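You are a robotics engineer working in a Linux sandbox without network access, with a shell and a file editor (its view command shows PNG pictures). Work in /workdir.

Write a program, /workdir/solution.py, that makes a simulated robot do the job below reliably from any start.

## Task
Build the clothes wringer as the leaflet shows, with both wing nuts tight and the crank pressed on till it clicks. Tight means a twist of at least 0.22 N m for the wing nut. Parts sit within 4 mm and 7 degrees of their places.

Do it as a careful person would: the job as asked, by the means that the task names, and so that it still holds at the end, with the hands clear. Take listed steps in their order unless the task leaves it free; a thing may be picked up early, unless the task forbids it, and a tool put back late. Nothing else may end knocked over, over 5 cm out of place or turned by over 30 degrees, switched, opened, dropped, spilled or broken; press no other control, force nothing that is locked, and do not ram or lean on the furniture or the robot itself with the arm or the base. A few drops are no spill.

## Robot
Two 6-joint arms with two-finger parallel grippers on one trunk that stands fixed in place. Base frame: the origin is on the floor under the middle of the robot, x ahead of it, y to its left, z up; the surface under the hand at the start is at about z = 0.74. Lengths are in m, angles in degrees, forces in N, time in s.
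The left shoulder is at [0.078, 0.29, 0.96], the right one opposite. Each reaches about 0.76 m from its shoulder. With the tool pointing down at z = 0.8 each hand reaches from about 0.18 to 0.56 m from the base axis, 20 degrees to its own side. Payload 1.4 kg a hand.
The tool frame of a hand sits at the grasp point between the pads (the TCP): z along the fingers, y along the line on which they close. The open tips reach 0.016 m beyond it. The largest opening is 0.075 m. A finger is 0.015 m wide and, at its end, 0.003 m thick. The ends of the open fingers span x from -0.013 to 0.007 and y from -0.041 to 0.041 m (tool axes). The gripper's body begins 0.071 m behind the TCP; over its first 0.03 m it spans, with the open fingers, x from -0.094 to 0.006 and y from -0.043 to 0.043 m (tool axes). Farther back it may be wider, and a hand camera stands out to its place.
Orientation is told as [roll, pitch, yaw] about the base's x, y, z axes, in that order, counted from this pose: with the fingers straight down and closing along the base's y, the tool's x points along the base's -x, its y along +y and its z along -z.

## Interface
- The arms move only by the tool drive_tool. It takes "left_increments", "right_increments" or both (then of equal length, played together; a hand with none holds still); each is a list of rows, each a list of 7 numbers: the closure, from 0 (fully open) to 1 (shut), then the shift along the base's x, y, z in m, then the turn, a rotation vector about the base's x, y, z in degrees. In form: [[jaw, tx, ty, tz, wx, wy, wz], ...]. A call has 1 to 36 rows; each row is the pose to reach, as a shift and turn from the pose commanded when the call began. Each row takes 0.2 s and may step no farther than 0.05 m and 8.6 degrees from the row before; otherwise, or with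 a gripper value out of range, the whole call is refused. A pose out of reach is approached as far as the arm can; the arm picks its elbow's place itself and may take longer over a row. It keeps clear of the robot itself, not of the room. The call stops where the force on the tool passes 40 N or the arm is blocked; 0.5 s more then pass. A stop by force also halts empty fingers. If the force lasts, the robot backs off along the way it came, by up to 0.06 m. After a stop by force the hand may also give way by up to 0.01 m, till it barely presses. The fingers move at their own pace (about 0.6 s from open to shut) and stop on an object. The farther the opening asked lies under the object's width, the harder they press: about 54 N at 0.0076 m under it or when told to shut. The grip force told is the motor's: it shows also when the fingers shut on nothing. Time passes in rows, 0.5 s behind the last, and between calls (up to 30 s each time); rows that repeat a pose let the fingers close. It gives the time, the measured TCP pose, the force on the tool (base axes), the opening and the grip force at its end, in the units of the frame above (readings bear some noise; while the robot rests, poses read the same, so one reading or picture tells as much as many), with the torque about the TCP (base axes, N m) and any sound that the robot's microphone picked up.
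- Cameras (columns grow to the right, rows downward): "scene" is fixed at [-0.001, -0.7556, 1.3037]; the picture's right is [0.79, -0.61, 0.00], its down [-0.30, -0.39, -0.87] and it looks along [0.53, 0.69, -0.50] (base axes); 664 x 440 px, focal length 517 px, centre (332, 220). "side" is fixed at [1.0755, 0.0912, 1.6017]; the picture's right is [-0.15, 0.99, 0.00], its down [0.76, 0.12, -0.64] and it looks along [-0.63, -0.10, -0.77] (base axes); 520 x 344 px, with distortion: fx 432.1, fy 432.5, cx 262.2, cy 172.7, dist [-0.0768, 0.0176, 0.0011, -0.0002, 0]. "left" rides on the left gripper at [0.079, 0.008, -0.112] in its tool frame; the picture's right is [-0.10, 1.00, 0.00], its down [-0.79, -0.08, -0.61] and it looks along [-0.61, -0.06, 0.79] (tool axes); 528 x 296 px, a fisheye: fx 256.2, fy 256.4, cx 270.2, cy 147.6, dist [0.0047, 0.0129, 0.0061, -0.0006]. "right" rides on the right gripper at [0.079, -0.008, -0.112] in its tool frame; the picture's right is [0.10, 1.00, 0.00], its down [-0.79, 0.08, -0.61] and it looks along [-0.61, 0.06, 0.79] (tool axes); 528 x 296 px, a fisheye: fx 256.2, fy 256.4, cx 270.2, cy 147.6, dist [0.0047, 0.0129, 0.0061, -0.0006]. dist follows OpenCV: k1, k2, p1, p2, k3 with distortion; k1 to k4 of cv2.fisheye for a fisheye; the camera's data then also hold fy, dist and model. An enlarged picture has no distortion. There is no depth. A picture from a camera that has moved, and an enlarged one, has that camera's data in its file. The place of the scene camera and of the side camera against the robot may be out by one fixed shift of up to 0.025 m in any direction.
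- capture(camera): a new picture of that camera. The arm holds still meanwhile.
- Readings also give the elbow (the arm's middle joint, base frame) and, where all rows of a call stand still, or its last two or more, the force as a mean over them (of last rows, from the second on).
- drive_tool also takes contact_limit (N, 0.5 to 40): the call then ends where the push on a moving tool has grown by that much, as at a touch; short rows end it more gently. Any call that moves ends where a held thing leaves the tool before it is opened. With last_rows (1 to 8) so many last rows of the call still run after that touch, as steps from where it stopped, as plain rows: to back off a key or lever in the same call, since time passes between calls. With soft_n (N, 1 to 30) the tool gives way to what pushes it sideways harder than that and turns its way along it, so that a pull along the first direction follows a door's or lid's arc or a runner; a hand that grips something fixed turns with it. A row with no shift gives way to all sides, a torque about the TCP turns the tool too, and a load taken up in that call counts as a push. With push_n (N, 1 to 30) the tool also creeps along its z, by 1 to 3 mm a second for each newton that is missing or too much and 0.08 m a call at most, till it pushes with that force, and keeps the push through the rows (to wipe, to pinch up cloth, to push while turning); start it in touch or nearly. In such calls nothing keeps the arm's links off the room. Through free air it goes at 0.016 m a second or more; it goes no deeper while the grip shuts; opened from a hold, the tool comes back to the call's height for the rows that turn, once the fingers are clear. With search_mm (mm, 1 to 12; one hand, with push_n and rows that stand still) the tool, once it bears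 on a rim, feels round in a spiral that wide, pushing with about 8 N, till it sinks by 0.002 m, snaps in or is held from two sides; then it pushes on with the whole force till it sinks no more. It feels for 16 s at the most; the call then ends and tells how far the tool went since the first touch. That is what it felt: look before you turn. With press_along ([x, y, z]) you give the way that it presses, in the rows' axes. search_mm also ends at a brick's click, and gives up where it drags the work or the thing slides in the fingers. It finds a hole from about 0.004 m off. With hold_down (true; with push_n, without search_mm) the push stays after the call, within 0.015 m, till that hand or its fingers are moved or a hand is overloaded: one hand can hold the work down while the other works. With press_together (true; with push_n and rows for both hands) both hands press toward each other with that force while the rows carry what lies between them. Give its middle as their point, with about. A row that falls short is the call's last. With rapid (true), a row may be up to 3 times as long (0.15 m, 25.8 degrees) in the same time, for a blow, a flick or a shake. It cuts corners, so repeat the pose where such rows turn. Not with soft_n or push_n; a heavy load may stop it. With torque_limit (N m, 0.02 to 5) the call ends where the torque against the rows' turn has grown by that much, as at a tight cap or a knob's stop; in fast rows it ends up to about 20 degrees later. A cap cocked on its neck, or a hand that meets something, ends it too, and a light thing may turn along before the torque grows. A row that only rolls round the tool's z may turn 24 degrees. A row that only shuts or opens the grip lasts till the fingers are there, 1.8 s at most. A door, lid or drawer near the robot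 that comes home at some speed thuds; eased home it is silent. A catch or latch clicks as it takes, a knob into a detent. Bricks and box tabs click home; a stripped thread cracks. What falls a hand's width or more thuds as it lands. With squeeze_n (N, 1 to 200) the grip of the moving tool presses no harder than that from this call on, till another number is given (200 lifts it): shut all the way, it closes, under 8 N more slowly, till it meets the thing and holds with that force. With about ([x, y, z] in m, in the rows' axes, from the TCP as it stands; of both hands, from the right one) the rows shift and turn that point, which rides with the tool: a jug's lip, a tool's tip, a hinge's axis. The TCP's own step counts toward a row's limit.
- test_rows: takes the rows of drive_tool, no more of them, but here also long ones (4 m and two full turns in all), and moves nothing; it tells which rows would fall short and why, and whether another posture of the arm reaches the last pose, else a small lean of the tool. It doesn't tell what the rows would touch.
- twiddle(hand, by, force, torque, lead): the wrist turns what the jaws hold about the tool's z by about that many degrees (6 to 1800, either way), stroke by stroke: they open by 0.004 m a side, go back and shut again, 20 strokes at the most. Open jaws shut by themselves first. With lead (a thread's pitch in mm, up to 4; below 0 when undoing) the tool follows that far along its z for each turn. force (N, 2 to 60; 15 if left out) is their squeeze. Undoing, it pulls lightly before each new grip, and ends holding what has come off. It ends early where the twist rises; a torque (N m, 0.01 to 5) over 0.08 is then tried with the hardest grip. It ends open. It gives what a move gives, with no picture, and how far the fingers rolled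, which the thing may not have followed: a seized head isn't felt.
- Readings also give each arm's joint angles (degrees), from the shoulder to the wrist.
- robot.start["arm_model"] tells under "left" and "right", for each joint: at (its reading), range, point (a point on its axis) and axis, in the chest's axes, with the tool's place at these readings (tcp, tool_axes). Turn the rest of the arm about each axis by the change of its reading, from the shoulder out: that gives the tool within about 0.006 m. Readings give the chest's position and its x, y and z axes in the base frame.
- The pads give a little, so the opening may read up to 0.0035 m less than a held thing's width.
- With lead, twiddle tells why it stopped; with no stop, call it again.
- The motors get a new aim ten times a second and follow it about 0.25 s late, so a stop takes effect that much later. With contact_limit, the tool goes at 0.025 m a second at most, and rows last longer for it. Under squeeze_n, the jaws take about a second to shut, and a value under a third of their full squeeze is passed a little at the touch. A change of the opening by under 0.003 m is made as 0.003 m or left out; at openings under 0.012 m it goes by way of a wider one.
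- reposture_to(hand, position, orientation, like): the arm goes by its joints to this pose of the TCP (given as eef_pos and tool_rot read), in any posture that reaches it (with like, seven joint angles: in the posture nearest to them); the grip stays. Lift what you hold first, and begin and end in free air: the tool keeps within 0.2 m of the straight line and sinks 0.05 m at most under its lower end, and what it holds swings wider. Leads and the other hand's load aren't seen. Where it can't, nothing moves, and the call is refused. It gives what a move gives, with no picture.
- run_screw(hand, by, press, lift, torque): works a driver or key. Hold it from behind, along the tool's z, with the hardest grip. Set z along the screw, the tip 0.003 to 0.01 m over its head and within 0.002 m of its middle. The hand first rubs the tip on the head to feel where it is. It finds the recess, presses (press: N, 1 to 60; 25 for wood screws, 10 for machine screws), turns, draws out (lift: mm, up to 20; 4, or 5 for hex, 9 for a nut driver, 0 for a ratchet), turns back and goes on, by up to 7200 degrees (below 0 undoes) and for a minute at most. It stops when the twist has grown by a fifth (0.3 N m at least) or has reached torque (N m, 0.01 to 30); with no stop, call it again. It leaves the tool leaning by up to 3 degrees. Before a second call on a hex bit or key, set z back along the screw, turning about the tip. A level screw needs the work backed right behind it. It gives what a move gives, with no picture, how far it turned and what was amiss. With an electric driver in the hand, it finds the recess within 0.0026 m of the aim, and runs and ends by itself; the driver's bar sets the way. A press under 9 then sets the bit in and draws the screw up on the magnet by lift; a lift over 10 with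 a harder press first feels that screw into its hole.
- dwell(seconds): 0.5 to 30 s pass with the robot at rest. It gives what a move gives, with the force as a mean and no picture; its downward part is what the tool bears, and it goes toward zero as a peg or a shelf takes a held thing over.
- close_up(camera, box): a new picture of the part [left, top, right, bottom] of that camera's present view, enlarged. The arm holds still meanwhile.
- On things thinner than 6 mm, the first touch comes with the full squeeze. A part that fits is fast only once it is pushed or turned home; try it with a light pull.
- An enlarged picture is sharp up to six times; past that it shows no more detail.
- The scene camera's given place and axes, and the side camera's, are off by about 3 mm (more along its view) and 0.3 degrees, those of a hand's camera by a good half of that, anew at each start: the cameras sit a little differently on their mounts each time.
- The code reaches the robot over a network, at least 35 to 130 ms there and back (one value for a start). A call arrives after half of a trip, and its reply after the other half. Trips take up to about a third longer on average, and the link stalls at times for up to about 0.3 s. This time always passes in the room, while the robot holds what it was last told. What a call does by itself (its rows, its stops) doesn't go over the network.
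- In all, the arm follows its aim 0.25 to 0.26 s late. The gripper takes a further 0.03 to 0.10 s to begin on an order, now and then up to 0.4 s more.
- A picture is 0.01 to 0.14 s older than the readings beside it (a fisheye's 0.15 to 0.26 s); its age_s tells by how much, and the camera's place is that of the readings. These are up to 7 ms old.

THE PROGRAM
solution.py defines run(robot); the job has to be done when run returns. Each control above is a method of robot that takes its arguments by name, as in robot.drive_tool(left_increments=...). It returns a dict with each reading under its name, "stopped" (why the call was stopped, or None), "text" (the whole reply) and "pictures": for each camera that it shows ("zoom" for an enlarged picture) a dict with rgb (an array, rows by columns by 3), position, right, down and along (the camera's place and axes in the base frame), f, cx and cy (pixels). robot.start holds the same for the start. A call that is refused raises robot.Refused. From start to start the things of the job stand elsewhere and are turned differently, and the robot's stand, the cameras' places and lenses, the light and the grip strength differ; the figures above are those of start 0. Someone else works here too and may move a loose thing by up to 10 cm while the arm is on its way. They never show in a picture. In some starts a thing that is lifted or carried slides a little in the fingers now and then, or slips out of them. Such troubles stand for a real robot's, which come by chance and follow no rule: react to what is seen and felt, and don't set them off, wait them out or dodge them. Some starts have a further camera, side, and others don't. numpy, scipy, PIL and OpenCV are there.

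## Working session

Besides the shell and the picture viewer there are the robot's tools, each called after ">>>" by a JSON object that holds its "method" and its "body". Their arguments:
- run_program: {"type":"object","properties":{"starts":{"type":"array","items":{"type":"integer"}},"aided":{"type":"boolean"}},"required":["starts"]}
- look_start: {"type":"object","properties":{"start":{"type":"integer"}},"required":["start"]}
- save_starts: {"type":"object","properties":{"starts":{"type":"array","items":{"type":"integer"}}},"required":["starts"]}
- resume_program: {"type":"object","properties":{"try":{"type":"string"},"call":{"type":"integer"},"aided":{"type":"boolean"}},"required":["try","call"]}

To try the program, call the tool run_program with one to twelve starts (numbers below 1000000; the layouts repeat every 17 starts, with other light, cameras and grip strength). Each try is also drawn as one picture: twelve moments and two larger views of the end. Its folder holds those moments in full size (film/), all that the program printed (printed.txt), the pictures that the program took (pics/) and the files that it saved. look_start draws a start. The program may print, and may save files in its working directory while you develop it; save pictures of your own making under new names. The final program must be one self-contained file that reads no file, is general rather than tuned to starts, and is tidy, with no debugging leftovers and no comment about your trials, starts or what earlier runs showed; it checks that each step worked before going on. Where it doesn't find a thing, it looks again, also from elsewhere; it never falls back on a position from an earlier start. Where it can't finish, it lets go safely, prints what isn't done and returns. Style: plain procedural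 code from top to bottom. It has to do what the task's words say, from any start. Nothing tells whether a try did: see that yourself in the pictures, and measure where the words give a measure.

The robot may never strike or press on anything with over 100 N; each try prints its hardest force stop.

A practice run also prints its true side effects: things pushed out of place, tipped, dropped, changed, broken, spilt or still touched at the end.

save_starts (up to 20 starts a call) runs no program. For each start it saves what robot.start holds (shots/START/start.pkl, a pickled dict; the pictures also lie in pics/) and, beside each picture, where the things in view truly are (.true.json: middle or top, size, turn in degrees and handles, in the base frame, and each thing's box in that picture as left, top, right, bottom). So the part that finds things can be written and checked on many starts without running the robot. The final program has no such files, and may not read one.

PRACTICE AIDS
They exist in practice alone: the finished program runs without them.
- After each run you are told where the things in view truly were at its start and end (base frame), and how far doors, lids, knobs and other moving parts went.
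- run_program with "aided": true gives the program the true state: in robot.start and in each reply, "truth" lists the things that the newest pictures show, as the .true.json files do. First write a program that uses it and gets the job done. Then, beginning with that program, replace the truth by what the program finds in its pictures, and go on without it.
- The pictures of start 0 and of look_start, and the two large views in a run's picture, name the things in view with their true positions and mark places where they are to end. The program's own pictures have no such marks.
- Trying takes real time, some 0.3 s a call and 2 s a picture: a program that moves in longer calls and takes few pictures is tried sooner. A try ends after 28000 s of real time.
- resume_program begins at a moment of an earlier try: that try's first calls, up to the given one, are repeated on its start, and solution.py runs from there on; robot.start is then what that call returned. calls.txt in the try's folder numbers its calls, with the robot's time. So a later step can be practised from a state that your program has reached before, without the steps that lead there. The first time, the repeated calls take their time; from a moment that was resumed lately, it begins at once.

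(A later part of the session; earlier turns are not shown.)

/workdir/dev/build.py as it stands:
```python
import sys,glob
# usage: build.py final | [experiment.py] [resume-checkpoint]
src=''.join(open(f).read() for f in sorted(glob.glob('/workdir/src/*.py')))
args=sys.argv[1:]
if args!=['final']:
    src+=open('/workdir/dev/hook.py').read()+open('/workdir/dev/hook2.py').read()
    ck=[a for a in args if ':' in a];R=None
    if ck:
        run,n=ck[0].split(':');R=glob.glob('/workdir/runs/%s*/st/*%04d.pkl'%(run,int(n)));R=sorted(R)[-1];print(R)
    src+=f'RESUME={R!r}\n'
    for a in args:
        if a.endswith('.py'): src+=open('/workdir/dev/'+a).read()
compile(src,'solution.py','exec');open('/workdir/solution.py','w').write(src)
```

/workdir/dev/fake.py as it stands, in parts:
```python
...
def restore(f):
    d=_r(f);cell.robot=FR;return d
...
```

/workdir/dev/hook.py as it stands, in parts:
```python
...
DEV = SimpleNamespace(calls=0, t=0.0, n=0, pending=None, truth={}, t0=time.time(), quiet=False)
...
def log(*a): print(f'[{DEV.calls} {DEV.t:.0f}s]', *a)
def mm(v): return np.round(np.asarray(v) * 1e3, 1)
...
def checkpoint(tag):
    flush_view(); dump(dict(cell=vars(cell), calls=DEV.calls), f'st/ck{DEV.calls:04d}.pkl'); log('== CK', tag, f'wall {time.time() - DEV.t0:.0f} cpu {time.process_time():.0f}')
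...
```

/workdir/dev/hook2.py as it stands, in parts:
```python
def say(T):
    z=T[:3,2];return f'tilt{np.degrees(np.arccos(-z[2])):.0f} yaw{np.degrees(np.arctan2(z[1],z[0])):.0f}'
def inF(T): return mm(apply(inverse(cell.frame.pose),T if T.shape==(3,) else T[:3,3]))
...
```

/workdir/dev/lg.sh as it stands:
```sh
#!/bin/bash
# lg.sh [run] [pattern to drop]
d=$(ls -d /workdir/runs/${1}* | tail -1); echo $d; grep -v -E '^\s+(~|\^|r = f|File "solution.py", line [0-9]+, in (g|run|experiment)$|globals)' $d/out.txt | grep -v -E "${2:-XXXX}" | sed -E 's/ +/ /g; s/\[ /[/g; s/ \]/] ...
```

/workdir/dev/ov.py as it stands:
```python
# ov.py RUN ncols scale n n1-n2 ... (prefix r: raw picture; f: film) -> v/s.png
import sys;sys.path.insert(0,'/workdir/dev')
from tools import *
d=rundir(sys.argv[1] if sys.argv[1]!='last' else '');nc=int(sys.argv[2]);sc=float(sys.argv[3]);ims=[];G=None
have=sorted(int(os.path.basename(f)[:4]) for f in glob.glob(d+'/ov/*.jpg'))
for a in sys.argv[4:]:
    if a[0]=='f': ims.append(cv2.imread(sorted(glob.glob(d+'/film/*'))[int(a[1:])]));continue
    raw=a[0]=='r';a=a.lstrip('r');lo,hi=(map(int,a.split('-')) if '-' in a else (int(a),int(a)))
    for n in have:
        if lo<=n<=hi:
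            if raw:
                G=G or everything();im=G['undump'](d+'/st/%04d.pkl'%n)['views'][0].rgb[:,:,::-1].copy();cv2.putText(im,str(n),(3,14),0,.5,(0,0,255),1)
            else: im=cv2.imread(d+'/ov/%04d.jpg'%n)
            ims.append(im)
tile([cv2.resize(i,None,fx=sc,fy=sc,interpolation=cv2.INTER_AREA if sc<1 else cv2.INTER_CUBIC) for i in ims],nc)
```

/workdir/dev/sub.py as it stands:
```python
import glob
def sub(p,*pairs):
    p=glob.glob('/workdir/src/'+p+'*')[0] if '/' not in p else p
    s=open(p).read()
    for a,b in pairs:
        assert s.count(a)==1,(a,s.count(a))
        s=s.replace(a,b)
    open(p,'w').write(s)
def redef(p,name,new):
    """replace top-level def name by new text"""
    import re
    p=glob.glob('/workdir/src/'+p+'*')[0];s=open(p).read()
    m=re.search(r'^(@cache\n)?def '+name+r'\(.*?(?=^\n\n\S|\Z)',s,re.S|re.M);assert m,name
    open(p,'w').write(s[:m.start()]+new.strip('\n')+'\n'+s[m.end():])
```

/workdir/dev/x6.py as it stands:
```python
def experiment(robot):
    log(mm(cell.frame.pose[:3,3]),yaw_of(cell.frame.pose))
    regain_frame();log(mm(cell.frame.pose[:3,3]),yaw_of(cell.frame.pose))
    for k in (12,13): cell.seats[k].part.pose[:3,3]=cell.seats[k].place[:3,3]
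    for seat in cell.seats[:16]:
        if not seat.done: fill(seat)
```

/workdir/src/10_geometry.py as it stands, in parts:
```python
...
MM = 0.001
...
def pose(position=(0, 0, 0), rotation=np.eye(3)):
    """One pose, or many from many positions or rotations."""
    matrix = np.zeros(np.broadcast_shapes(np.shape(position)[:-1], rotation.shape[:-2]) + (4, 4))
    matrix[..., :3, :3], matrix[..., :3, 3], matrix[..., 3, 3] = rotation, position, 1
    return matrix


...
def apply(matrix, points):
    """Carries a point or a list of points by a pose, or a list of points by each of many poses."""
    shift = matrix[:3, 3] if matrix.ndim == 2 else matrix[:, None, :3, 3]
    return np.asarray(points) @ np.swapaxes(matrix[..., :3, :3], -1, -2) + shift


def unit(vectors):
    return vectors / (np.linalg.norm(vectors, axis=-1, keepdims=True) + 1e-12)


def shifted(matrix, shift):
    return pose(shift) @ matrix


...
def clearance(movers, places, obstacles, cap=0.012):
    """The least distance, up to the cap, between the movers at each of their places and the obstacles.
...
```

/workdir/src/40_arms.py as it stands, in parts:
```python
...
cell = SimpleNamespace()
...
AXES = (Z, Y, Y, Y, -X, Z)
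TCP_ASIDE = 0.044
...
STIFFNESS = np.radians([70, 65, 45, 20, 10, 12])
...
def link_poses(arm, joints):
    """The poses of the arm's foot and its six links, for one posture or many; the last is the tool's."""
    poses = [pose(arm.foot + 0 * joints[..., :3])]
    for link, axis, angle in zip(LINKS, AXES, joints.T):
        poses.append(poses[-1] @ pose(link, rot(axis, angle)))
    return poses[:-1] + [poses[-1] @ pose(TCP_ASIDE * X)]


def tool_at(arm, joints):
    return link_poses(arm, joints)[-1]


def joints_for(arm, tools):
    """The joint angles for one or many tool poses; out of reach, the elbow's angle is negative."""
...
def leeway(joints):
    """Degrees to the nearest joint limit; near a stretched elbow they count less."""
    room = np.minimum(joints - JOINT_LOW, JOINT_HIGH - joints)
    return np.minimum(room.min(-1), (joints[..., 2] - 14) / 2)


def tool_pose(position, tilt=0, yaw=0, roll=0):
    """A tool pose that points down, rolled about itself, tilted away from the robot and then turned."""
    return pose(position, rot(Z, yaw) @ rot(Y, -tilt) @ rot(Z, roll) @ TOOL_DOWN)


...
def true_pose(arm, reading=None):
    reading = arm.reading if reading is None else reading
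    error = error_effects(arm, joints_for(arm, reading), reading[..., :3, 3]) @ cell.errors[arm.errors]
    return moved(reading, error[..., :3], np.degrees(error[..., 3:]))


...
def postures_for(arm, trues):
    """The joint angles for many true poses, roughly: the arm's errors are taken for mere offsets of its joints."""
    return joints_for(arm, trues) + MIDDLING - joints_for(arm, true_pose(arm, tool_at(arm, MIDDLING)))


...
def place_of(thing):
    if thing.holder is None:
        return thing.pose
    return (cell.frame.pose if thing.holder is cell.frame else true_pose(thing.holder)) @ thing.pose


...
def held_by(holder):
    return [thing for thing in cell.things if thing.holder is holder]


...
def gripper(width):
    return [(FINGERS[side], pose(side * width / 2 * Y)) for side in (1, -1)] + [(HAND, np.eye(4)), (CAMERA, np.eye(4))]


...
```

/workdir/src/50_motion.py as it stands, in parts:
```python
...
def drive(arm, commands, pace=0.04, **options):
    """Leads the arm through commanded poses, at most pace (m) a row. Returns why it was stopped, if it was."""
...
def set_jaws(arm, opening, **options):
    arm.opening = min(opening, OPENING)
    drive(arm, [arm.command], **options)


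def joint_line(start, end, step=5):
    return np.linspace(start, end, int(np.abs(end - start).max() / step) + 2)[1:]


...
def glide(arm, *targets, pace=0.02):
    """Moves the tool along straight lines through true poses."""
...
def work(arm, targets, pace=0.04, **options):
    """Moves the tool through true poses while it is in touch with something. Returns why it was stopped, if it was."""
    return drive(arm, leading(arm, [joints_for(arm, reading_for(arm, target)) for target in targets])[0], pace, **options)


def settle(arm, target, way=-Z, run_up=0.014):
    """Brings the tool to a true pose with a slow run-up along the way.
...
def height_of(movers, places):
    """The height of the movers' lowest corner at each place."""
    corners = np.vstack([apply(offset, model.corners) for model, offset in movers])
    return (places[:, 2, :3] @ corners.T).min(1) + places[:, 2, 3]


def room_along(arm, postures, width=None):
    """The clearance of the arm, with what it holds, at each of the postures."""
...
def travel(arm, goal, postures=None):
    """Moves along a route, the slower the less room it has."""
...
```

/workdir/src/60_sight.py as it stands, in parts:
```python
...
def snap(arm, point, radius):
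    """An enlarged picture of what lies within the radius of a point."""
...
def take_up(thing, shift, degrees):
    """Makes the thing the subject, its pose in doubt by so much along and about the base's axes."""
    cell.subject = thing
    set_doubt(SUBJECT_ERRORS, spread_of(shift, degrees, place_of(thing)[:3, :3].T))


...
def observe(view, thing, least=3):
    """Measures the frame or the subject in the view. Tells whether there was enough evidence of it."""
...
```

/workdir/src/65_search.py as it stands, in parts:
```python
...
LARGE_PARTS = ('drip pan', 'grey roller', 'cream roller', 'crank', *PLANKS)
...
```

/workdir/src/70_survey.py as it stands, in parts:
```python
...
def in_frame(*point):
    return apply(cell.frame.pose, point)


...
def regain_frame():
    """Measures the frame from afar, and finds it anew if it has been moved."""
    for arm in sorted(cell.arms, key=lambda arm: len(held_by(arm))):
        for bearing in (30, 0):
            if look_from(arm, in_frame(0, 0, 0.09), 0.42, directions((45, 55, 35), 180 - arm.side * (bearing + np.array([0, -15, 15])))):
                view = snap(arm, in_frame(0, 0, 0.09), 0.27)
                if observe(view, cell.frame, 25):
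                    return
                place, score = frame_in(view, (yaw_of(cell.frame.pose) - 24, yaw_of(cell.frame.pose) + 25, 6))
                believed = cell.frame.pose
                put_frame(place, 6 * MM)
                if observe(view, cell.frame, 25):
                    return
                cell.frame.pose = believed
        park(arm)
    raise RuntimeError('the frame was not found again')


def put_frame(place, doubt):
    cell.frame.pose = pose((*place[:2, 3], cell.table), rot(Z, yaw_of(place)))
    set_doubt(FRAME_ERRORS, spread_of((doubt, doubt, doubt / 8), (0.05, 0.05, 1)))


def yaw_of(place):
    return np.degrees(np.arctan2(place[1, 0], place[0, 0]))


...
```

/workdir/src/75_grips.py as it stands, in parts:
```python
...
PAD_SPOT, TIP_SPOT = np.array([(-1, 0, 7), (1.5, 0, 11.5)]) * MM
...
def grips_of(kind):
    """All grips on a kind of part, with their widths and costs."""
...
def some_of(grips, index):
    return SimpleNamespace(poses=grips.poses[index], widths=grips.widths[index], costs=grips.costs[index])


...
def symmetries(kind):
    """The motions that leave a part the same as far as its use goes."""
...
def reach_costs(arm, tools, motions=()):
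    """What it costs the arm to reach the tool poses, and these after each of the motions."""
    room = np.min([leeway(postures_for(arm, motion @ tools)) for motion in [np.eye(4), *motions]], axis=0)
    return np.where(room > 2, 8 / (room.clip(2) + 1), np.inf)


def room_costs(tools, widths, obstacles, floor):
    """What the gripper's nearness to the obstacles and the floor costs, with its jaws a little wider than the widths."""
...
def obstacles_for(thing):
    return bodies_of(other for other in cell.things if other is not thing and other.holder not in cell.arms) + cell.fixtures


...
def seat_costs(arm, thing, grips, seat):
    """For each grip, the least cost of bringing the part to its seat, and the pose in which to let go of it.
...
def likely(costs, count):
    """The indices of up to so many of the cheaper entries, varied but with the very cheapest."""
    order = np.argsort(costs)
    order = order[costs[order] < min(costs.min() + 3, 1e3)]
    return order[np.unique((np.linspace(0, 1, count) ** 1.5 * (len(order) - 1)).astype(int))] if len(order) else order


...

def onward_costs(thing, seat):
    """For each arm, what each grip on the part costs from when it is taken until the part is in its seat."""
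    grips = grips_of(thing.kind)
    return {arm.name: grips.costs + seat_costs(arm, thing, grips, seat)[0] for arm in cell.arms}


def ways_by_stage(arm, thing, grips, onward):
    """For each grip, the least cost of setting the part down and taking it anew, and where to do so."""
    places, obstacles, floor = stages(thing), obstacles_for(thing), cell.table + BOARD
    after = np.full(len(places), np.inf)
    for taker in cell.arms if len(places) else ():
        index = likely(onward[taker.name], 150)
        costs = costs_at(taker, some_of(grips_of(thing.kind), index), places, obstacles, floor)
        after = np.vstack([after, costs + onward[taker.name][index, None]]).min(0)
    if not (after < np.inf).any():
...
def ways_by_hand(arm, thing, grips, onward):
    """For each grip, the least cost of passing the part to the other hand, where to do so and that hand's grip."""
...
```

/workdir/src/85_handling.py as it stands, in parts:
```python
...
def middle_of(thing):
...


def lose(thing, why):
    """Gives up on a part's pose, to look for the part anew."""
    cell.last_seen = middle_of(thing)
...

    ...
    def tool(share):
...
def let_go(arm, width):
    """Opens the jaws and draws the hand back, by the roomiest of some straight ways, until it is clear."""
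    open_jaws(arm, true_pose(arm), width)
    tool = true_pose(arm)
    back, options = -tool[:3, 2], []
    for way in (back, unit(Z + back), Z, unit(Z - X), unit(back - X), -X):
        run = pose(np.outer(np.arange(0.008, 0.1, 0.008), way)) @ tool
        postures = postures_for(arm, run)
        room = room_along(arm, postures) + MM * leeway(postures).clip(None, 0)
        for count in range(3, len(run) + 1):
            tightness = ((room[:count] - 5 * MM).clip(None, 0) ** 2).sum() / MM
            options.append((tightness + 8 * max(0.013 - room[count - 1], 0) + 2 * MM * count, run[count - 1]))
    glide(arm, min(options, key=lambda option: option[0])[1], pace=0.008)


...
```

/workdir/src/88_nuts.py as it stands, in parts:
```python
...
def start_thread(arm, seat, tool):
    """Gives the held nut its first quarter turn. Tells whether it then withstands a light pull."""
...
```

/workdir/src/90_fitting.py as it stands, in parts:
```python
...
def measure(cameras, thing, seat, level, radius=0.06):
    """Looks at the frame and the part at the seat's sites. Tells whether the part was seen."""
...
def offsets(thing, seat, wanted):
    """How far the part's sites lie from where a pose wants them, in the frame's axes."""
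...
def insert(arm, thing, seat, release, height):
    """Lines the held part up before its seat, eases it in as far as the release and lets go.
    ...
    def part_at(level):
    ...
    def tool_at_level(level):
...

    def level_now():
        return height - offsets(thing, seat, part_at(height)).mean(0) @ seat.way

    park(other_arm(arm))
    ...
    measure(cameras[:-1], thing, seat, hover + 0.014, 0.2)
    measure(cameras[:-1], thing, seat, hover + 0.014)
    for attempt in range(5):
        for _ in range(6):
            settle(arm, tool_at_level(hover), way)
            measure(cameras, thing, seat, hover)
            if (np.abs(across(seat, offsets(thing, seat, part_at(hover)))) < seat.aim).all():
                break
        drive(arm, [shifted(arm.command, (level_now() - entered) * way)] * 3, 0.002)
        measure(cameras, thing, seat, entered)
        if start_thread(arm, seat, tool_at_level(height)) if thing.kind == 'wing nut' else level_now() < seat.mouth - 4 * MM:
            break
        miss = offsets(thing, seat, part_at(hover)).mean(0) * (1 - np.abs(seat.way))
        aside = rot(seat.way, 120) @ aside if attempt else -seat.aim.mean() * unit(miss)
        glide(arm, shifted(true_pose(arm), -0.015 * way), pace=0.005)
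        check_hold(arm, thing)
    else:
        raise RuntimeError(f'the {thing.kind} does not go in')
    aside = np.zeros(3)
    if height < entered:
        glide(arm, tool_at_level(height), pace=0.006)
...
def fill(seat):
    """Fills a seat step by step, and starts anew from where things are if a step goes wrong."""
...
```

```bash
cd /workdir; dev/lg.sh "" | cut -c1-170; python3 dev/ov.py last 4 0.7 809-820
```

```text
/workdir/runs/034_start0
[809 0s] [567.1 50.3 740.4] -5.949312547724499
[811 1424s] fit l frame 0.70 n74 x3 e20 [-0.5 -3.7 0.1] [0.1 0.2 0.4]
[811 1424s] fit l frame 0.69 n76 x2 e20 [-2.3 -0. -1.7] [-0.1 0.2 1.2]
[813 1427s] fit l frame 0.71 n69 x1 e20 [-0.2 -3.5 -0.6] [0.1 0.2 0.4]
[813 1427s] fit l frame 0.72 n67 x0 e20 [-0.1 -0.3 -0.4] [0.1 0.2 -0.]
[816 1435s] fit r frame 0.71 n72 x0 e21 [-1. -1.7 -0.7] [0.1 0.1 0.5]
[816 1435s] fit r frame 0.73 n73 x0 e22 [0.2 0.1 0.3] [0.1 0.1 -0.]
[818 1440s] fit r frame 0.65 n72 x1 e16 [-0.9 0. -2.1] [0.2 0.3 0.7]
[818 1440s] fit r frame 0.65 n72 x1 e16 [0. -0.1 -1.5] [0.3 0.3 0.1]
Traceback (most recent call last):
RuntimeError: the frame was not found again
[820 1449s] END wall 1180 cpu 7
```

View /workdir/v/s.png

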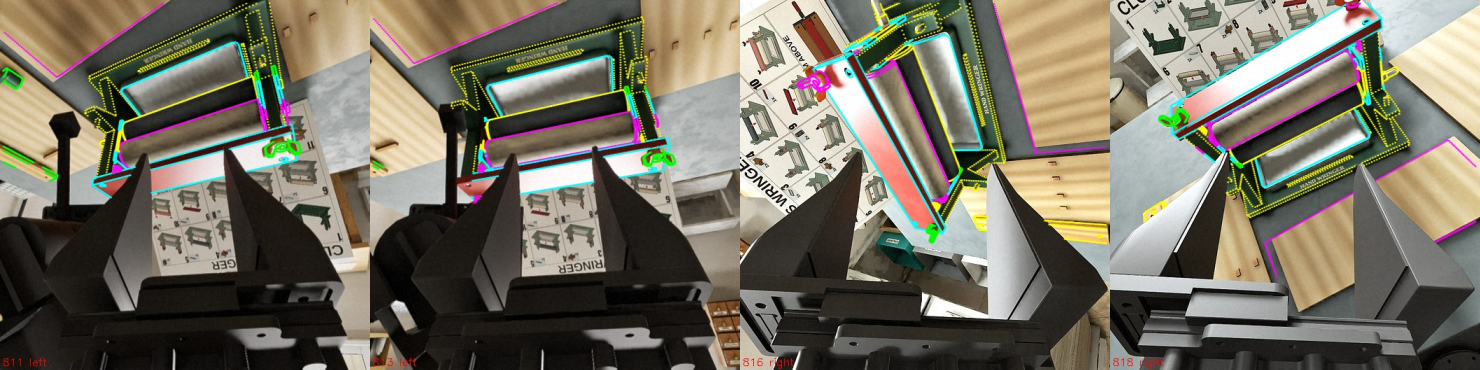

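```bash
cd /workdir; cat > /tmp/e.py <<'E'
import sys;sys.path.insert(0,'/workdir/dev')
from sub import *
sub('70',("""                view = snap(arm, in_frame(0, 0, 0.09), 0.27)
                if observe(view, cell.frame, 25):""","""                view = snap(arm, in_frame(0, 0, 0.09), 0.24)
                if observe(view, cell.frame, 14):"""),("""                put_frame(place, 6 * MM)
                if observe(view, cell.frame, 25):""","""                put_frame(place, 6 * MM)
                if observe(view, cell.frame, 14):"""))
E
python3 /tmp/e.py; python3 dev/build.py x6.py 033:809
```

```text
/workdir/runs/033_start0/st/ck0809.pkl
```

>>> {"method": "resume_program", "body": {"try": "033_start0", "call": 809}}

```text
start 0: the program ran to its end; ended at 1628 s after 148 calls; force stops 0; side effects: none; picture: runs/035_start0/film.png
truly, at the start (base frame, m): wringer frame middle [0.555, 0.01, 0.843], turned -90.0 degrees; drip pan middle [0.555, -0.227, 0.759], turned 0.0 degrees; bottom bearing middle [0.428, 0.01, 0.758], turned 2.0 degrees; tall bearing middle [0.423, 0.156, 0.77], turned -90.0 degrees; pinned bearing middle [0.423, 0.098, 0.764], turned -90.0 degrees; coil spring middle [0.357, 0.084, 0.763], turned -55.0 degrees; feed board middle [0.495, 0.385, 0.761], turned 0.0 degrees; bottom bearing middle [0.334, 0.04, 0.758], turned -77.0 degrees; tall bearing middle [0.401, -0.138, 0.77], turned -56.0 degrees; pinned bearing middle [0.423, -0.078, 0.764], turned -90.0 degrees; coil spring middle [0.321, -0.039, 0.755], turned 87.0 degrees; feed board middle [0.495, -0.418, 0.761], turned 0.0 degrees; grey roller middle [0.493, 0.226, 0.77], turned -90.0 degrees; cream roller middle [0.495, 0.306, 0.77], turned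 -90.0 degrees; red bridge middle [0.537, -0.35, 0.762], turned -1.0 degrees; wing nut middle [0.36, 0.151, 0.756], turned -177.0 degrees
truly, at the end (base frame, m): wringer frame middle [0.567, 0.043, 0.843], turned -96.0 degrees; drip pan middle [0.566, 0.044, 0.764], turned 84.0 degrees; bottom bearing middle [0.58, 0.168, 0.82], turned 84.0 degrees; tall bearing middle [0.579, 0.168, 0.853], turned -96.0 degrees; pinned bearing middle [0.58, 0.168, 0.891], turned -96.0 degrees; coil spring middle [0.58, 0.169, 0.909], turned 15.0 degrees; feed board middle [0.63, 0.037, 0.85], turned -93.0 degrees; bottom bearing middle [0.554, -0.081, 0.82], turned -96.0 degrees; tall bearing middle [0.554, -0.081, 0.853], turned -96.0 degrees; pinned bearing middle [0.554, -0.081, 0.891], turned -96.0 degrees; coil spring middle [0.554, -0.081, 0.909], turned -26.0 degrees; feed board middle [0.51, 0.05, 0.843], turned 84.0 degrees; grey roller middle [0.565, 0.032, 0.83], turned 174.0 degrees; cream roller middle [0.566, 0.046, 0.875], turned 174.0 degrees; red bridge middle [0.567, 0.044, 0.931], turned 84.0 degrees; wing nut middle [0.574, -0.083, 0.947], turned 65.0 degrees
```

```bash
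cd /workdir; dev/lg.sh "" " fit " | cut -c1-170
```

```text
/workdir/runs/035_start0
[809 0s] [567.1 50.3 740.4] -5.949312547724499
[811 1424s] [566.7 49.1 740.4] -5.6223879350936405
[812 1432s] TAKE l feed board [-109.5 331.1 24.4] w46 tilt30 yaw-0 [0. 0. 7.]
[820 1442s] took 45.3 [0. -0.3 0.2] [0.1 0. 0.]
[822 1444s] PASS [296.9 -1.8 886.2] [-11.78 43.95 28.43] tilt52 yaw-111
[824 1451s] TAKE r feed board [-257.3 -76. 152.9] w10 tilt69 yaw98 [17. -131. 5.]
[832 1463s] took 9.6 [0.6 0.5 0.] [0. 0. 0.1]
[837 1471s] INSERT r feed board [56.5 0. 97.] h9 tilt90 yaw55
[840 1477s] M r L32 [59.8 1.6 122.2] [0.2 1.2 -0.7] v [2.5 1.1] F [3. -0. -3.]
[843 1486s] M l L32 [59.5 2.1 123.7] [0.2 1.1 -0.7] v [0.8 0.7] F [2. -0. -3.]
[845 1486s] M l L32 [59.4 2.2 123.6] [0.3 1.1 -0.9] v [0.5 0.6] F [2. -0. -3.]
[846 1489s] settle r [2.3 -0.7 3.9] [0.1 -0.4 0.]
[849 1489s] M lr L19 [58.9 -0.9 120.1] [0.2 -0.3 -0.] v [0.6 0.5] F [-1. -0. 1.]
[850 1493s] settle r [0.9 -0.4 1.6] [0.2 -0.1 -0.1]
[853 1493s] M lr L19 [58. -0.4 117.6] [0.2 -0.1 -0.1] v [0.6 0.5] F [-3. -1. 2.]
[854 1496s] settle r [0.5 0.7 -0.6] [-0. -0. -0.1]
[857 1496s] M lr L19 [57. 0.7 114.8] [-0. 0. -0.1] v [0.5 0.4] F [-3. -1. 2.]
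[861 1499s] M lr L9 [57.6 0.9 109.4] [0.1 -0.6 -0.] v [0.5 0.4] F [-3. -1. 1.]
[864 1505s] settle r [1.6 -0.2 1.2] [0.1 0.1 0.1]
[867 1505s] M lr L19 [57. -0.6 116.5] [-0. 0.1 -0.1] v [0.6 0.5] F [-2. -2. 1.]
[868 1508s] settle r [-0.5 -0.1 0.5] [-0.2 0.3 -0.1]
[871 1508s] M lr L19 [55.8 -0.8 116.1] [-0.1 0.2 -0.1] v [0.6 0.5] F [-4. -1. 2.]
[875 1512s] M lr L9 [57.2 -0.2 108.] [-0. -0.3 -0.2] v [0.5 0.5] F [-2. -0. 1.]
[878 1517s] settle r [1.1 0.2 4.7] [0.2 -0.5 -0.]
[881 1517s] M lr L19 [56.6 0.9 120.6] [0.3 -0.5 -0.] v [0.6 0.6] F [-3. -1. 1.]
[885 1521s] M lr L9 [57.6 1.4 111.] [0.4 -1.6 0.1] v [0.6 0.5] F [-2. -2. 1.]
[888 1527s] settle r [1. 0.9 2.1] [0.1 0.3 0.]
[891 1527s] M lr L19 [57.8 0.3 117.5] [0.1 0.2 -0.] v [0.6 0.6] F [-2. -0. 0.]
[895 1530s] M lr L9 [57.7 0.7 104.8] [0.1 0.4 -0.] v [0.6 0.5] F [-3. -0. 2.]
[900 1535s] M lr L0 [25.9 -1.7 95.] [-3.2 -2.1 -0.2] v [5.2 5.2] F 
[900 1535s] ended at [25.9 -1.7 95.] [-3.23 -2.12 -0.15]
[900 1535s] == CK feed board wall 197 cpu 24
[902 1545s] TAKE r feed board [-22.6 -468.8 22.2] w46 tilt20 yaw1 [0. -30. 7.]
[910 1559s] took 45.0 [0. 0.3 -0.5] [0.2 0. 0.]
[912 1561s] PASS [296.9 1.8 886.2] [57.99 -15.54 140.] tilt48 yaw124
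[914 1566s] TAKE l feed board [-263.1 -72.8 148.5] w10 tilt48 yaw-2 [10. 40. 5.]
[923 1581s] took 9.3 [-0. -0.2 0.] [0. 0. 0.]
[929 1590s] INSERT l feed board [-56.5 0. 97.] h1 tilt89 yaw14
[932 1595s] M l L32 [-51.9 0.5 128.3] [-0. -0.1 -1.1] v [4.5 3.9] F [-1. 1. 1.]
[935 1603s] M r L32 [-54.9 1.1 129.1] [0. -0.1 -0.9] v [1. 0.9] F [-1. 2. 1.]
[937 1603s] M r L32 [-54.7 1.2 128.6] [0.2 0.7 -0.8] v [0.7 0.7] F [-1. 2. 1.]
[938 1607s] settle l [0.3 -1.9 -0.5] [-0.2 0.1 -0.4]
[940 1607s] M rl L19 [-55. -1.7 115.1] [-0.1 0.3 -0.6] v [0.8 0.8] F [-1. 1. 1.]
[941 1611s] settle l [0.5 -0.9 0.2] [-0.3 -0.3 -0.1]
[943 1611s] M rl L19 [-55.5 -1.1 115.5] [-0.3 -0.1 -0.2] v [0.8 0.8] F [-0. 2. 1.]
[944 1614s] settle l [-0.7 1. 0.] [0.2 -0.1 0.1]
[946 1614s] M rl L19 [-57.1 1.2 116.2] [0.3 0. 0.1] v [0.8 0.8] F [-2. 2. 0.]
[947 1617s] settle l [-0.1 -0.7 0.1] [0.2 0.2 -0.1]
[949 1617s] M rl L19 [-56.3 -0.9 115.4] [0.2 0.3 -0.1] v [0.8 0.8] F [-2. 1. 1.]
[952 1621s] M rl L5 [-54.3 0.4 104.8] [-0.7 -0.6 0.2] v [0.8 0.8] F [-0. 1. 2.]
[957 1627s] M rl L0 [-55.2 0.4 97.7] [0.4 1.4 0.5] v [1. 1.] F 
[957 1627s] ended at [-55.2 0.4 97.7] [-2.27 0.61 -179.51]
[957 1627s] == CK feed board wall 353 cpu 40
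[957 1627s] END wall 353 cpu 40
```

```bash
cd /workdir; python3 dev/ov.py last 4 0.75 r859-861 r893-895 r898-900 r955-957; dev/lg.sh "" | sed -n '/^\[893/,/^\[900/p' | cut -c1-150
```

```text
[893 1530s] fit l frame 0.60 n140 x2 e24 [0.4 -0.1 -0.3] [-0.2 0.1 0.1]
[893 1530s] fit l frame 0.60 n136 x1 e24 BOLD [0.7 -0.2 0.4] [-0.2 -0.1 0.5]
[893 1530s] fit l feed board 0.83 n111 x2 e44 [0.5 0.9 0.] [0.2 0. 0.1]
[894 1530s] fit l frame 0.00 n0 x0 e-0 [0. 0. 0.] [0. 0. 0.]
[894 1530s] fit l feed board 0.82 n72 x2 e28 [0.5 0.2 -0.9] [0.2 0.1 -0.1]
[895 1530s] fit r frame 0.74 n116 x2 e37 [-0.4 0.1 -0.5] [-0.1 0. 0.2]
[895 1530s] fit r feed board 0.70 n69 x0 e19 [0.2 -0. -0.] [0.1 -0.1 0.]
[895 1530s] M lr L9 [57.7 0.7 104.8] [0.1 0.4 -0.] v [0.6 0.5] F [-3. -0. 2.]
[898 1535s] fit l frame 0.61 n146 x2 e27 [-0.1 -0.6 0.1] [-0.1 0.2 0.]
[898 1535s] fit l frame 0.62 n142 x2 e28 BOLD [0.3 -0.6 1.2] [-0.1 -0.1 0.4]
[898 1535s] fit l feed board 0.83 n86 x17 e29 [2.8 -0.4 -3.5] [-4.7 -4. 1.]
[899 1535s] fit l frame 0.00 n0 x0 e-0 [0. 0. 0.] [0. 0. 0.]
[899 1535s] fit l feed board 0.70 n82 x26 e14 [-2. -5.7 7.4] [-0.1 0.4 -0.2]
[899 1535s] fit l feed board 0.97 n78 x36 e31 BOLD [-37.8 4.5 -3.5] [-0. 0.1 -1.]
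[900 1535s] fit r frame 0.79 n115 x3 e42 [-0.4 -0.2 1.] [-0.2 0.1 0.1]
```

View /workdir/v/s.png

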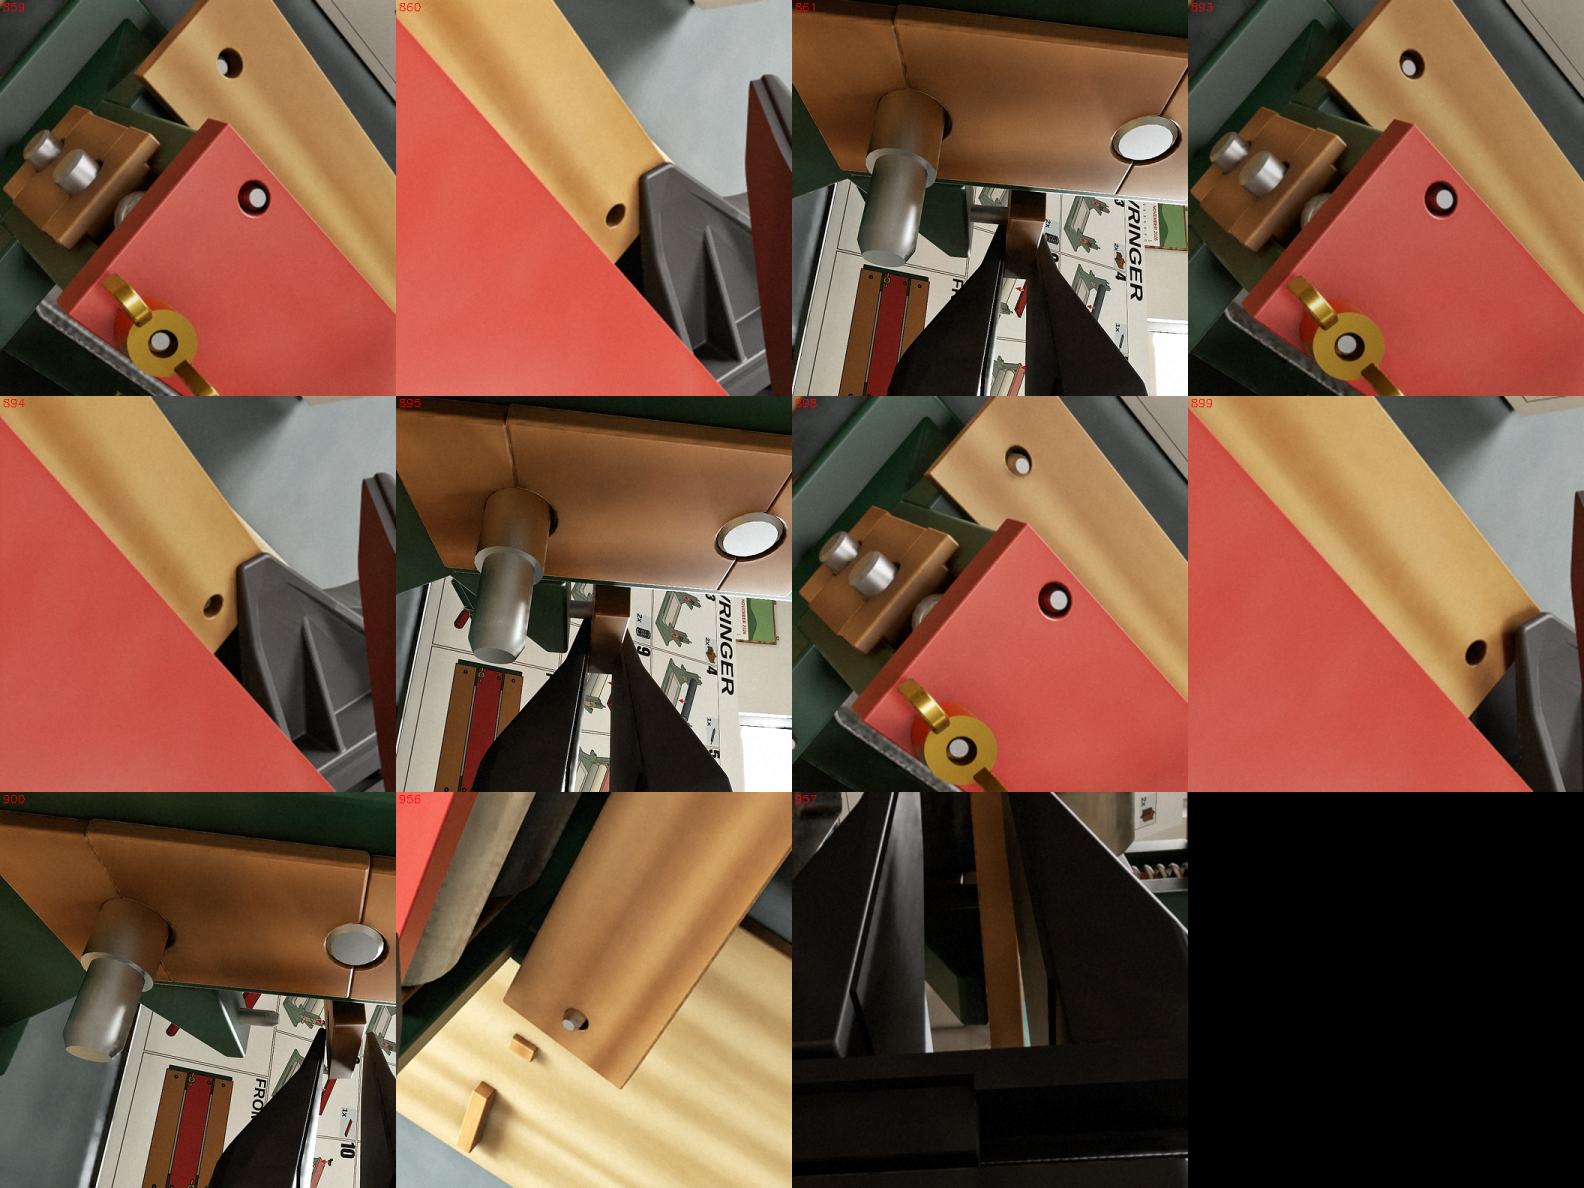

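```bash
cd /workdir; cat > /tmp/d1.py <<'E'
import sys;sys.path.insert(0,'/workdir/dev')
from fake import *
restore('/tmp/fail.pkl')
arm=cell.arms[1];thing=held_by(arm)[0];seat=cell.seats[16]
G=grips_of('crank');print(len(G.poses),np.unique(G.widths,return_counts=True))
P=cell.frame.pose@seat.place
tools=P@G.poses
r=reach_costs(arm,tools,[pose(-.033*Y)]);print('reach',(r<1e3).sum())
i=np.flatnonzero(r<1e3)
c=room_costs(tools[i],G.widths[i],obstacles_for(thing),cell.table);print((c<1e3).sum())
for k in i[np.argsort(c+r[i]+G.costs[i])[:12]]: print(say(tools[k]),G.widths[k],mm(apply(G.poses[k],PAD_SPOT)),r[k],G.costs[k],postures_for(arm,tools[k]))
print(symmetries('crank'),seat.releases)
print(seat_costs(arm,thing,G,seat)[0].min())
E
python3 /tmp/d1.py
```

```text
927 (array([0.01, 0.02, 0.02]), array([ 41, 292, 594]))
reach 76
30
tilt41 yaw48 0.0222 [  0.  -28.  -55.5] 0.35686018928224134 0.40854004497888974 [ 3.75 56.29 70.84 18.58 30.36 96.58]
tilt56 yaw66 0.0222 [  0.  -28.  -55.5] 0.2582069332351441 0.5496993361401846 [  6.11  52.95  74.71  13.97  48.95 -79.33]
tilt48 yaw58 0.0222 [  0.  -28.  -55.5] 0.24906992390857258 0.5926795416189823 [  9.5   50.25  76.24  14.88  37.07 -77.07]
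tilt41 yaw48 0.0222 [  0.  -40.  -55.5] 0.33580440267709394 0.5148959240682003 [ 2.3  56.23 70.82 19.32 31.11 95.18]
tilt56 yaw66 0.0222 [  0.  -40.  -55.5] 0.26014834093388045 0.6232794654418716 [  4.64  52.84  74.65  15.42  49.79 -81.09]
tilt48 yaw58 0.0222 [  0.  -40.  -55.5] 0.24775051606457035 0.6509797943613566 [  8.03  49.99  76.58  15.64  37.93 -78.52]
tilt36 yaw35 0.0222 [  0.  -28.  -55.5] 0.40066191158666536 0.5050464866936043 [ 6.81 52.59 73.64 19.38 18.77 99.03]
tilt64 yaw33 0.0222 [  0.  -40.  -55.5] 0.21966348615213457 0.7036588742406757 [ 13.58  52.29 100.86 -38.5   20.26 -80.11]
tilt36 yaw35 0.0222 [  0.  -40.  -55.5] 0.3760923527671197 0.5689824741374192 [ 5.34 52.39 73.96 19.63 19.55 97.73]
tilt41 yaw48 0.0222 [  0.  -40.  -55.5] 0.24821527985389272 0.7027105580602867 [ 11.72  48.62  76.46  17.42  25.95 -76.04]
tilt67 yaw43 0.0222 [  0.  -28.  -55.5] 0.22470887011220975 0.5936404214429357 [ 10.91  54.09  98.98 -39.17  32.58 -80.9 ]
tilt60 yaw10 0.0222 [  0.  -28.  -55.5] 0.39367060635853207 0.5707082387999471 [ 11.83  53.15  99.08 -35.14   1.93  98.68]
[[[1. 0. 0. 0.]
  [0. 1. 0. 0.]
  [0. 0. 1. 0.]
  [0. 0. 0. 1.]]] [(array([[ 1.  ,  0.  ,  0.  ,  0.  ],
       [ 0.  ,  1.  ,  0.  , -0.17],
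       [ 0.  ,  0.  ,  1.  ,  0.09],
       [ 0.  ,  0.  ,  0.  ,  1.  ]]), 0.0, 0.0)]
0.8870520073407402
```

```bash
cd /workdir; cat > /tmp/e.py <<'E'
import sys;sys.path.insert(0,'/workdir/dev')
from sub import *
redef('75','onward_costs','''
def onward_costs(thing, seat):
    """For each arm, what each grip on the part costs from when it is taken until the part is in its seat.

    An arm that can't reach the seat of a large part may still hold the part while the other takes a better grip.
    """
    grips = grips_of(thing.kind)
    onward = {arm.name: grips.costs + seat_costs(arm, thing, grips, seat)[0] for arm in cell.arms}
    for arm in cell.arms:
        if thing.kind in LARGE_PARTS and onward[arm.name].min() == np.inf:
            index = likely(grips.costs, 40)
            onward[arm.name][index] = grips.costs[index] + ways_by_hand(arm, thing, some_of(grips, index), onward)[0]
    return onward
''')
sub('85',("""    for way in (back, unit(Z + back), Z, unit(Z - X), unit(back - X), -X):
        run = pose(np.outer(np.arange(0.008, 0.1, 0.008), way)) @ tool
""","""    ways = np.array([back, unit(Z + back), Z, unit(Z - X), unit(back - X), -X])
    ways -= np.outer(ways @ tool[:3, 1], tool[:3, 1])
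    for way in unit(ways[np.linalg.norm(ways, axis=1) > 0.6]):
        run = pose(np.outer(np.arange(0.008, 0.1, 0.008), way)) @ tool
"""),("draws the hand back, by the roomiest of some straight ways, until it is clear.","draws the hand back in their plane, by the roomiest of some straight ways, until it is clear."))
E
python3 /tmp/e.py
cat >> /tmp/d1.py <<'E'
print()
for k in i:
    p=mm(apply(G.poses[k],PAD_SPOT))
    if p[2]>-50: print(say(tools[k]),G.widths[k],p,np.round(G.costs[k],1),postures_for(arm,tools[k])[5].round(),mm([clearance([b],tools[[k]],obstacles_for(thing))[0] for b in gripper(G.widths[k]+.006)]),mm(height_of(gripper(.03),tools[[k]])-.74))
E
python3 /tmp/d1.py | sed -n '/^$/,$p'; for s in 0 2; do python3 dev/fake.py $s 16 17 2>&1 | grep -v -E " M | settle" | cut -c1-200 | head -14; done
```

```text
tilt90 yaw-41 0.021 [0. 9. 0.] 0.8 93.0 [ -5.2  -5.9 -11.2  -4.6] [45.6]
tilt31 yaw-21 0.021 [0. 9. 0.] 0.8 113.0 [ 1.3  5.3 -2.4  2. ] [72.4]
tilt80 yaw-1 0.0056 [  0.   -2.8 -30. ] 0.2 8.0 [  5.5   9.8  -4.9 -10.3] [-14.9]
[1 3s] TAKE r crank [-176.6 -236.    19.9] w22 tilt35 yaw4 [  0.  -40.  -55.5]
[8 12s]  took 22.2  [-0.1 -0.2  0. ] [-0. -0.  0.]
[10 14s] PASS [293.4 -71.7 909.6] [-11.78 -43.95 -28.43] tilt57 yaw100
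[12 18s] TAKE l crank [-257.5 -110.9  149.8] w21 tilt52 yaw-69 [  0.   -2.8 -18. ]
[19 30s]  took 21.0  [0. 0. 0.] [0. 0. 0.]
[24 39s] PASS [291.6 -72.2 909.6] [-23.51  40.73  56.77] tilt52 yaw-81
[26 44s] TAKE r crank [-258.1 -112.4  150.1] w22 tilt18 yaw94 [  0.  -40.  -55.5]
[33 53s]  took 22.2  [-0.  0.  0.] [ 0. -0.  0.]
[38 62s] INSERT r crank [   0.  -171.    89.2] h0 tilt60 yaw12
[55 86s]  ended at [   0.  -171.    89.2] [0. 0. 0.]
[55 86s] == crank cpu 20
[0 0s] TAKE r crank [-179.1 -237.5   17.7] w22 tilt8 yaw9 [  0.  -40.  -55.5]
[7 9s]  took 22.2  [-0.  -0.1  0. ] [ 0. -0. -0.]
[9 12s] PASS [308.4 -72.2 910.1] [-23.51 -40.73 -56.77] tilt46 yaw106
[11 15s] TAKE l crank [-300.3 -150.7  150.2] w21 tilt45 yaw-60 [0. 9. 0.]
[18 27s]  took 21.0  [ 0.  0. -0.] [-0.  0.  0.]
[23 35s] PASS [291.6 -72.2 910.1] [-23.51  40.73  56.77] tilt45 yaw-120
[25 41s] TAKE r crank [-300.3 -150.5  149.4] w22 tilt18 yaw94 [  0.  -40.  -55.5]
[32 50s]  took 22.2  [ 0. -0. -0.] [-0.  0. -0.]
[37 59s] INSERT r crank [   0.  -171.    89.2] h0 tilt60 yaw10
[54 84s]  ended at [   0.  -171.    89.2] [0. 0. 0.]
[54 84s] == crank cpu 14
```

```bash
cd /workdir; cat > src/89_crank.py <<'E'


# ---------------------------------------------------------------- pressing the crank on
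# The right hand's shut fingertips push on the crank's hub while the left hand's hold the frame against them.

FINGERTIPS = np.array([3, 0, 16]) * MM


def push_pose(arm, point, force):
    """The tool pose, as nearly in line with the force as reach and room allow, with which to push on a point."""
    tools = np.array([tool_pose(point, tilt, yaw_of(cell.frame.pose) - arm.side * yaw, roll) @ pose(-FINGERTIPS)
                      for tilt in range(40, 91, 5) for yaw in range(30, 101, 5) for roll in range(-180, 180, 15)])
    joints = postures_for(arm, tools)
    room = np.minimum.reduce([leeway(joints), leeway(joints + yielding(arm, joints, point, force)),
                              leeway(postures_for(arm, shifted(tools, -0.03 * unit(force))))])
    merits = 40 * tools[:, :3, 2] @ unit(force) - 30 / room.clip(0.1)
    for index in np.argsort(-merits)[:(room > 3).sum()]:
        if room_along(arm, postures_for(arm, shifted(tools[[index]], -0.015 * unit(force))), 0)[0] > 0.009:
            return tools[index]
    raise RuntimeError(f'the {arm.name} hand has no room to push')


def touch(arm, thing, spot, force):
    """Sets the shut fingertips on a spot of the frame or the subject. Returns the joints' commands for that."""
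    def tool(away):
        return pose(apply(place_of(thing), spot) - away * unit(force), rotation) @ pose(-FINGERTIPS)

    set_jaws(arm, 0)
    rotation = push_pose(arm, apply(place_of(thing), spot), force)[:3, :3]
    travel(arm, tool(0.025))
    for away in (0.012, 0.006):
        view = snap(arm, apply(place_of(thing), spot), 0.07)
        observe(view, cell.frame, 6)
        if thing is not cell.frame and not observe(view, thing):
            lose(thing, 'is not on the shaft')
        settle(arm, tool(away), unit(force), 0.006)
    work(arm, [tool(0)], 0.004)
    return joints_for(arm, arm.command)


def push(arm, unloaded, force):
    """Commands the joints so far beyond where the fingertips touch that they push with the force."""
    joints = unloaded + yielding(arm, arm.joints[None], apply(arm.reading, FINGERTIPS), force)[0]
    return drive(arm, list(tool_at(arm, joint_line(joints_for(arm, arm.command), joints, 0.8))))
E
cat > /tmp/e.py <<'E'
import sys;sys.path.insert(0,'/workdir/dev')
from sub import *
redef('50','braced','''
def yielding(arm, joints, points, force):
    """By how many degrees the soft joints give way, in each of many postures, when a point of the hand pushes with a force."""
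    links = link_poses(arm, joints)
    links[6] = links[6] @ pose(-TCP_ASIDE * X)
    torques = [(link[:, :3, :3] @ axis * np.cross(points - link[:, :3, 3], force)).sum(1) for link, axis in zip(links[1:], AXES)]
    return np.transpose(torques) / STIFFNESS


def braced(arm, commands):
    """The commands, raised by as much as the joints give way under the weight of what the hand bears."""
    joints = joints_for(arm, np.array(commands))
    for thing in held_by(arm):
        joints = joints + yielding(arm, joints, apply(np.array(commands) @ thing.pose, thing.model.centre[None])[:, 0], thing.borne * Z)
    return list(tool_at(arm, joints))
''')
sub('90',("""    def level_now():
        return height - offsets(thing, seat, part_at(height)).mean(0) @ seat.way
""","""    def levels():
        return height - offsets(thing, seat, part_at(height)) @ seat.way
"""),("""        drive(arm, [shifted(arm.command, (level_now() - entered) * way)] * 3, 0.002)
        measure(cameras, thing, seat, entered)
        if start_thread(arm, seat, tool_at_level(height)) if thing.kind == 'wing nut' else level_now() < seat.mouth - 4 * MM:
            break
""","""        for _ in range(1 + (thing.kind in LARGE_PARTS)):
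            drive(arm, [shifted(arm.command, (levels().max() - entered) * way)] * 3, 0.002)
            measure(cameras, thing, seat, entered)
            if levels().max() < entered + 2 * MM:
                break
        if start_thread(arm, seat, tool_at_level(height)) if thing.kind == 'wing nut' else levels().max() < seat.mouth - 4 * MM:
            break
"""))
E
python3 /tmp/e.py
cat > dev/x6.py <<'E'
def experiment(robot):
    for k in (12,13): cell.seats[k].part.pose[:3,3]=cell.seats[k].place[:3,3]
    seat=cell.seats[16];fill(seat)
    left,right=cell.arms;crank=seat.part
    way=cell.frame.pose[:3,1]
    b=touch(left,cell.frame,np.array([0,134.7,50])*MM,-16*way);log('touch',say(true_pose(left)),inF(apply(true_pose(left),FINGERTIPS)),left.force)
    take_up(crank,4*MM,3)
    p=touch(right,crank,np.array([0,-5.6,0])*MM,32*way);log('touch',say(true_pose(right)),inF(apply(true_pose(right),FINGERTIPS)),right.force,right.joints,inF(place_of(crank)))
    def pu(arm,u,f):
        s=push(arm,u,f*way);log(arm.name,f,s,inF(apply(true_pose(arm),FINGERTIPS)),arm.force,arm.joints,joints_for(arm,arm.command)-arm.joints);return s
    for f in (-6,-12): pu(left,b,f)
    for f in range(4,37,4):
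        s=pu(right,p,f);t=DEV.reply['text']
        if f==4: log(t)
        view=snap(right,middle_of(crank),.07)
        if 'click' in t: log(t,[k for k in DEV.reply]);break
        if s: break
    pu(right,p,0);pu(left,b,0)
    glide(right,shifted(true_pose(right),-.03*way),pace=.008)
    take_up(crank,4*MM,3);measure([right],crank,seat,0)
    checkpoint('pressed')
E
python3 dev/build.py x6.py 033:809
```

```text
/workdir/runs/033_start0/st/ck0809.pkl
```

>>> {"method": "resume_program", "body": {"try": "033_start0", "call": 809}}

```text
start 0: the program ran to its end; ended at 1592 s after 91 calls; force stops 0; side effects: wr frame is still touched; picture: runs/036_start0/film.png
truly, at the start (base frame, m): wringer frame middle [0.555, 0.01, 0.843], turned -90.0 degrees; drip pan middle [0.555, -0.227, 0.759], turned 0.0 degrees; bottom bearing middle [0.428, 0.01, 0.758], turned 2.0 degrees; tall bearing middle [0.423, 0.156, 0.77], turned -90.0 degrees; pinned bearing middle [0.423, 0.098, 0.764], turned -90.0 degrees; coil spring middle [0.357, 0.084, 0.763], turned -55.0 degrees; feed board middle [0.495, 0.385, 0.761], turned 0.0 degrees; bottom bearing middle [0.334, 0.04, 0.758], turned -77.0 degrees; tall bearing middle [0.401, -0.138, 0.77], turned -56.0 degrees; pinned bearing middle [0.423, -0.078, 0.764], turned -90.0 degrees; coil spring middle [0.321, -0.039, 0.755], turned 87.0 degrees; feed board middle [0.495, -0.418, 0.761], turned 0.0 degrees; grey roller middle [0.493, 0.226, 0.77], turned -90.0 degrees; cream roller middle [0.495, 0.306, 0.77], turned -90.0 degrees; red bridge middle [0.537, -0.35, 0.762], turned -1.0 degrees; wing nut middle [0.36, 0.151, 0.756], turned -177.0 degrees
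truly, at the end (base frame, m): wringer frame middle [0.567, 0.043, 0.843], turned -96.0 degrees; drip pan middle [0.566, 0.044, 0.764], turned 84.0 degrees; bottom bearing middle [0.58, 0.168, 0.82], turned 84.0 degrees; tall bearing middle [0.579, 0.168, 0.853], turned -96.0 degrees; pinned bearing middle [0.58, 0.168, 0.891], turned -96.0 degrees; coil spring middle [0.58, 0.169, 0.909], turned 15.0 degrees; feed board middle [0.495, 0.389, 0.761], turned 0.0 degrees; bottom bearing middle [0.555, -0.081, 0.82], turned -96.0 degrees; tall bearing middle [0.554, -0.081, 0.853], turned -96.0 degrees; pinned bearing middle [0.554, -0.081, 0.891], turned -96.0 degrees; coil spring middle [0.554, -0.081, 0.909], turned -26.0 degrees; feed board middle [0.495, -0.418, 0.761], turned 0.0 degrees; grey roller middle [0.566, 0.032, 0.83], turned 174.0 degrees; cream roller middle [0.566, 0.046, 0.875], turned 174.0 degrees; red bridge middle [0.567, 0.044, 0.931], turned 84.0 degrees; wing nut middle [0.574, -0.083, 0.947], turned 65.0 degrees
```

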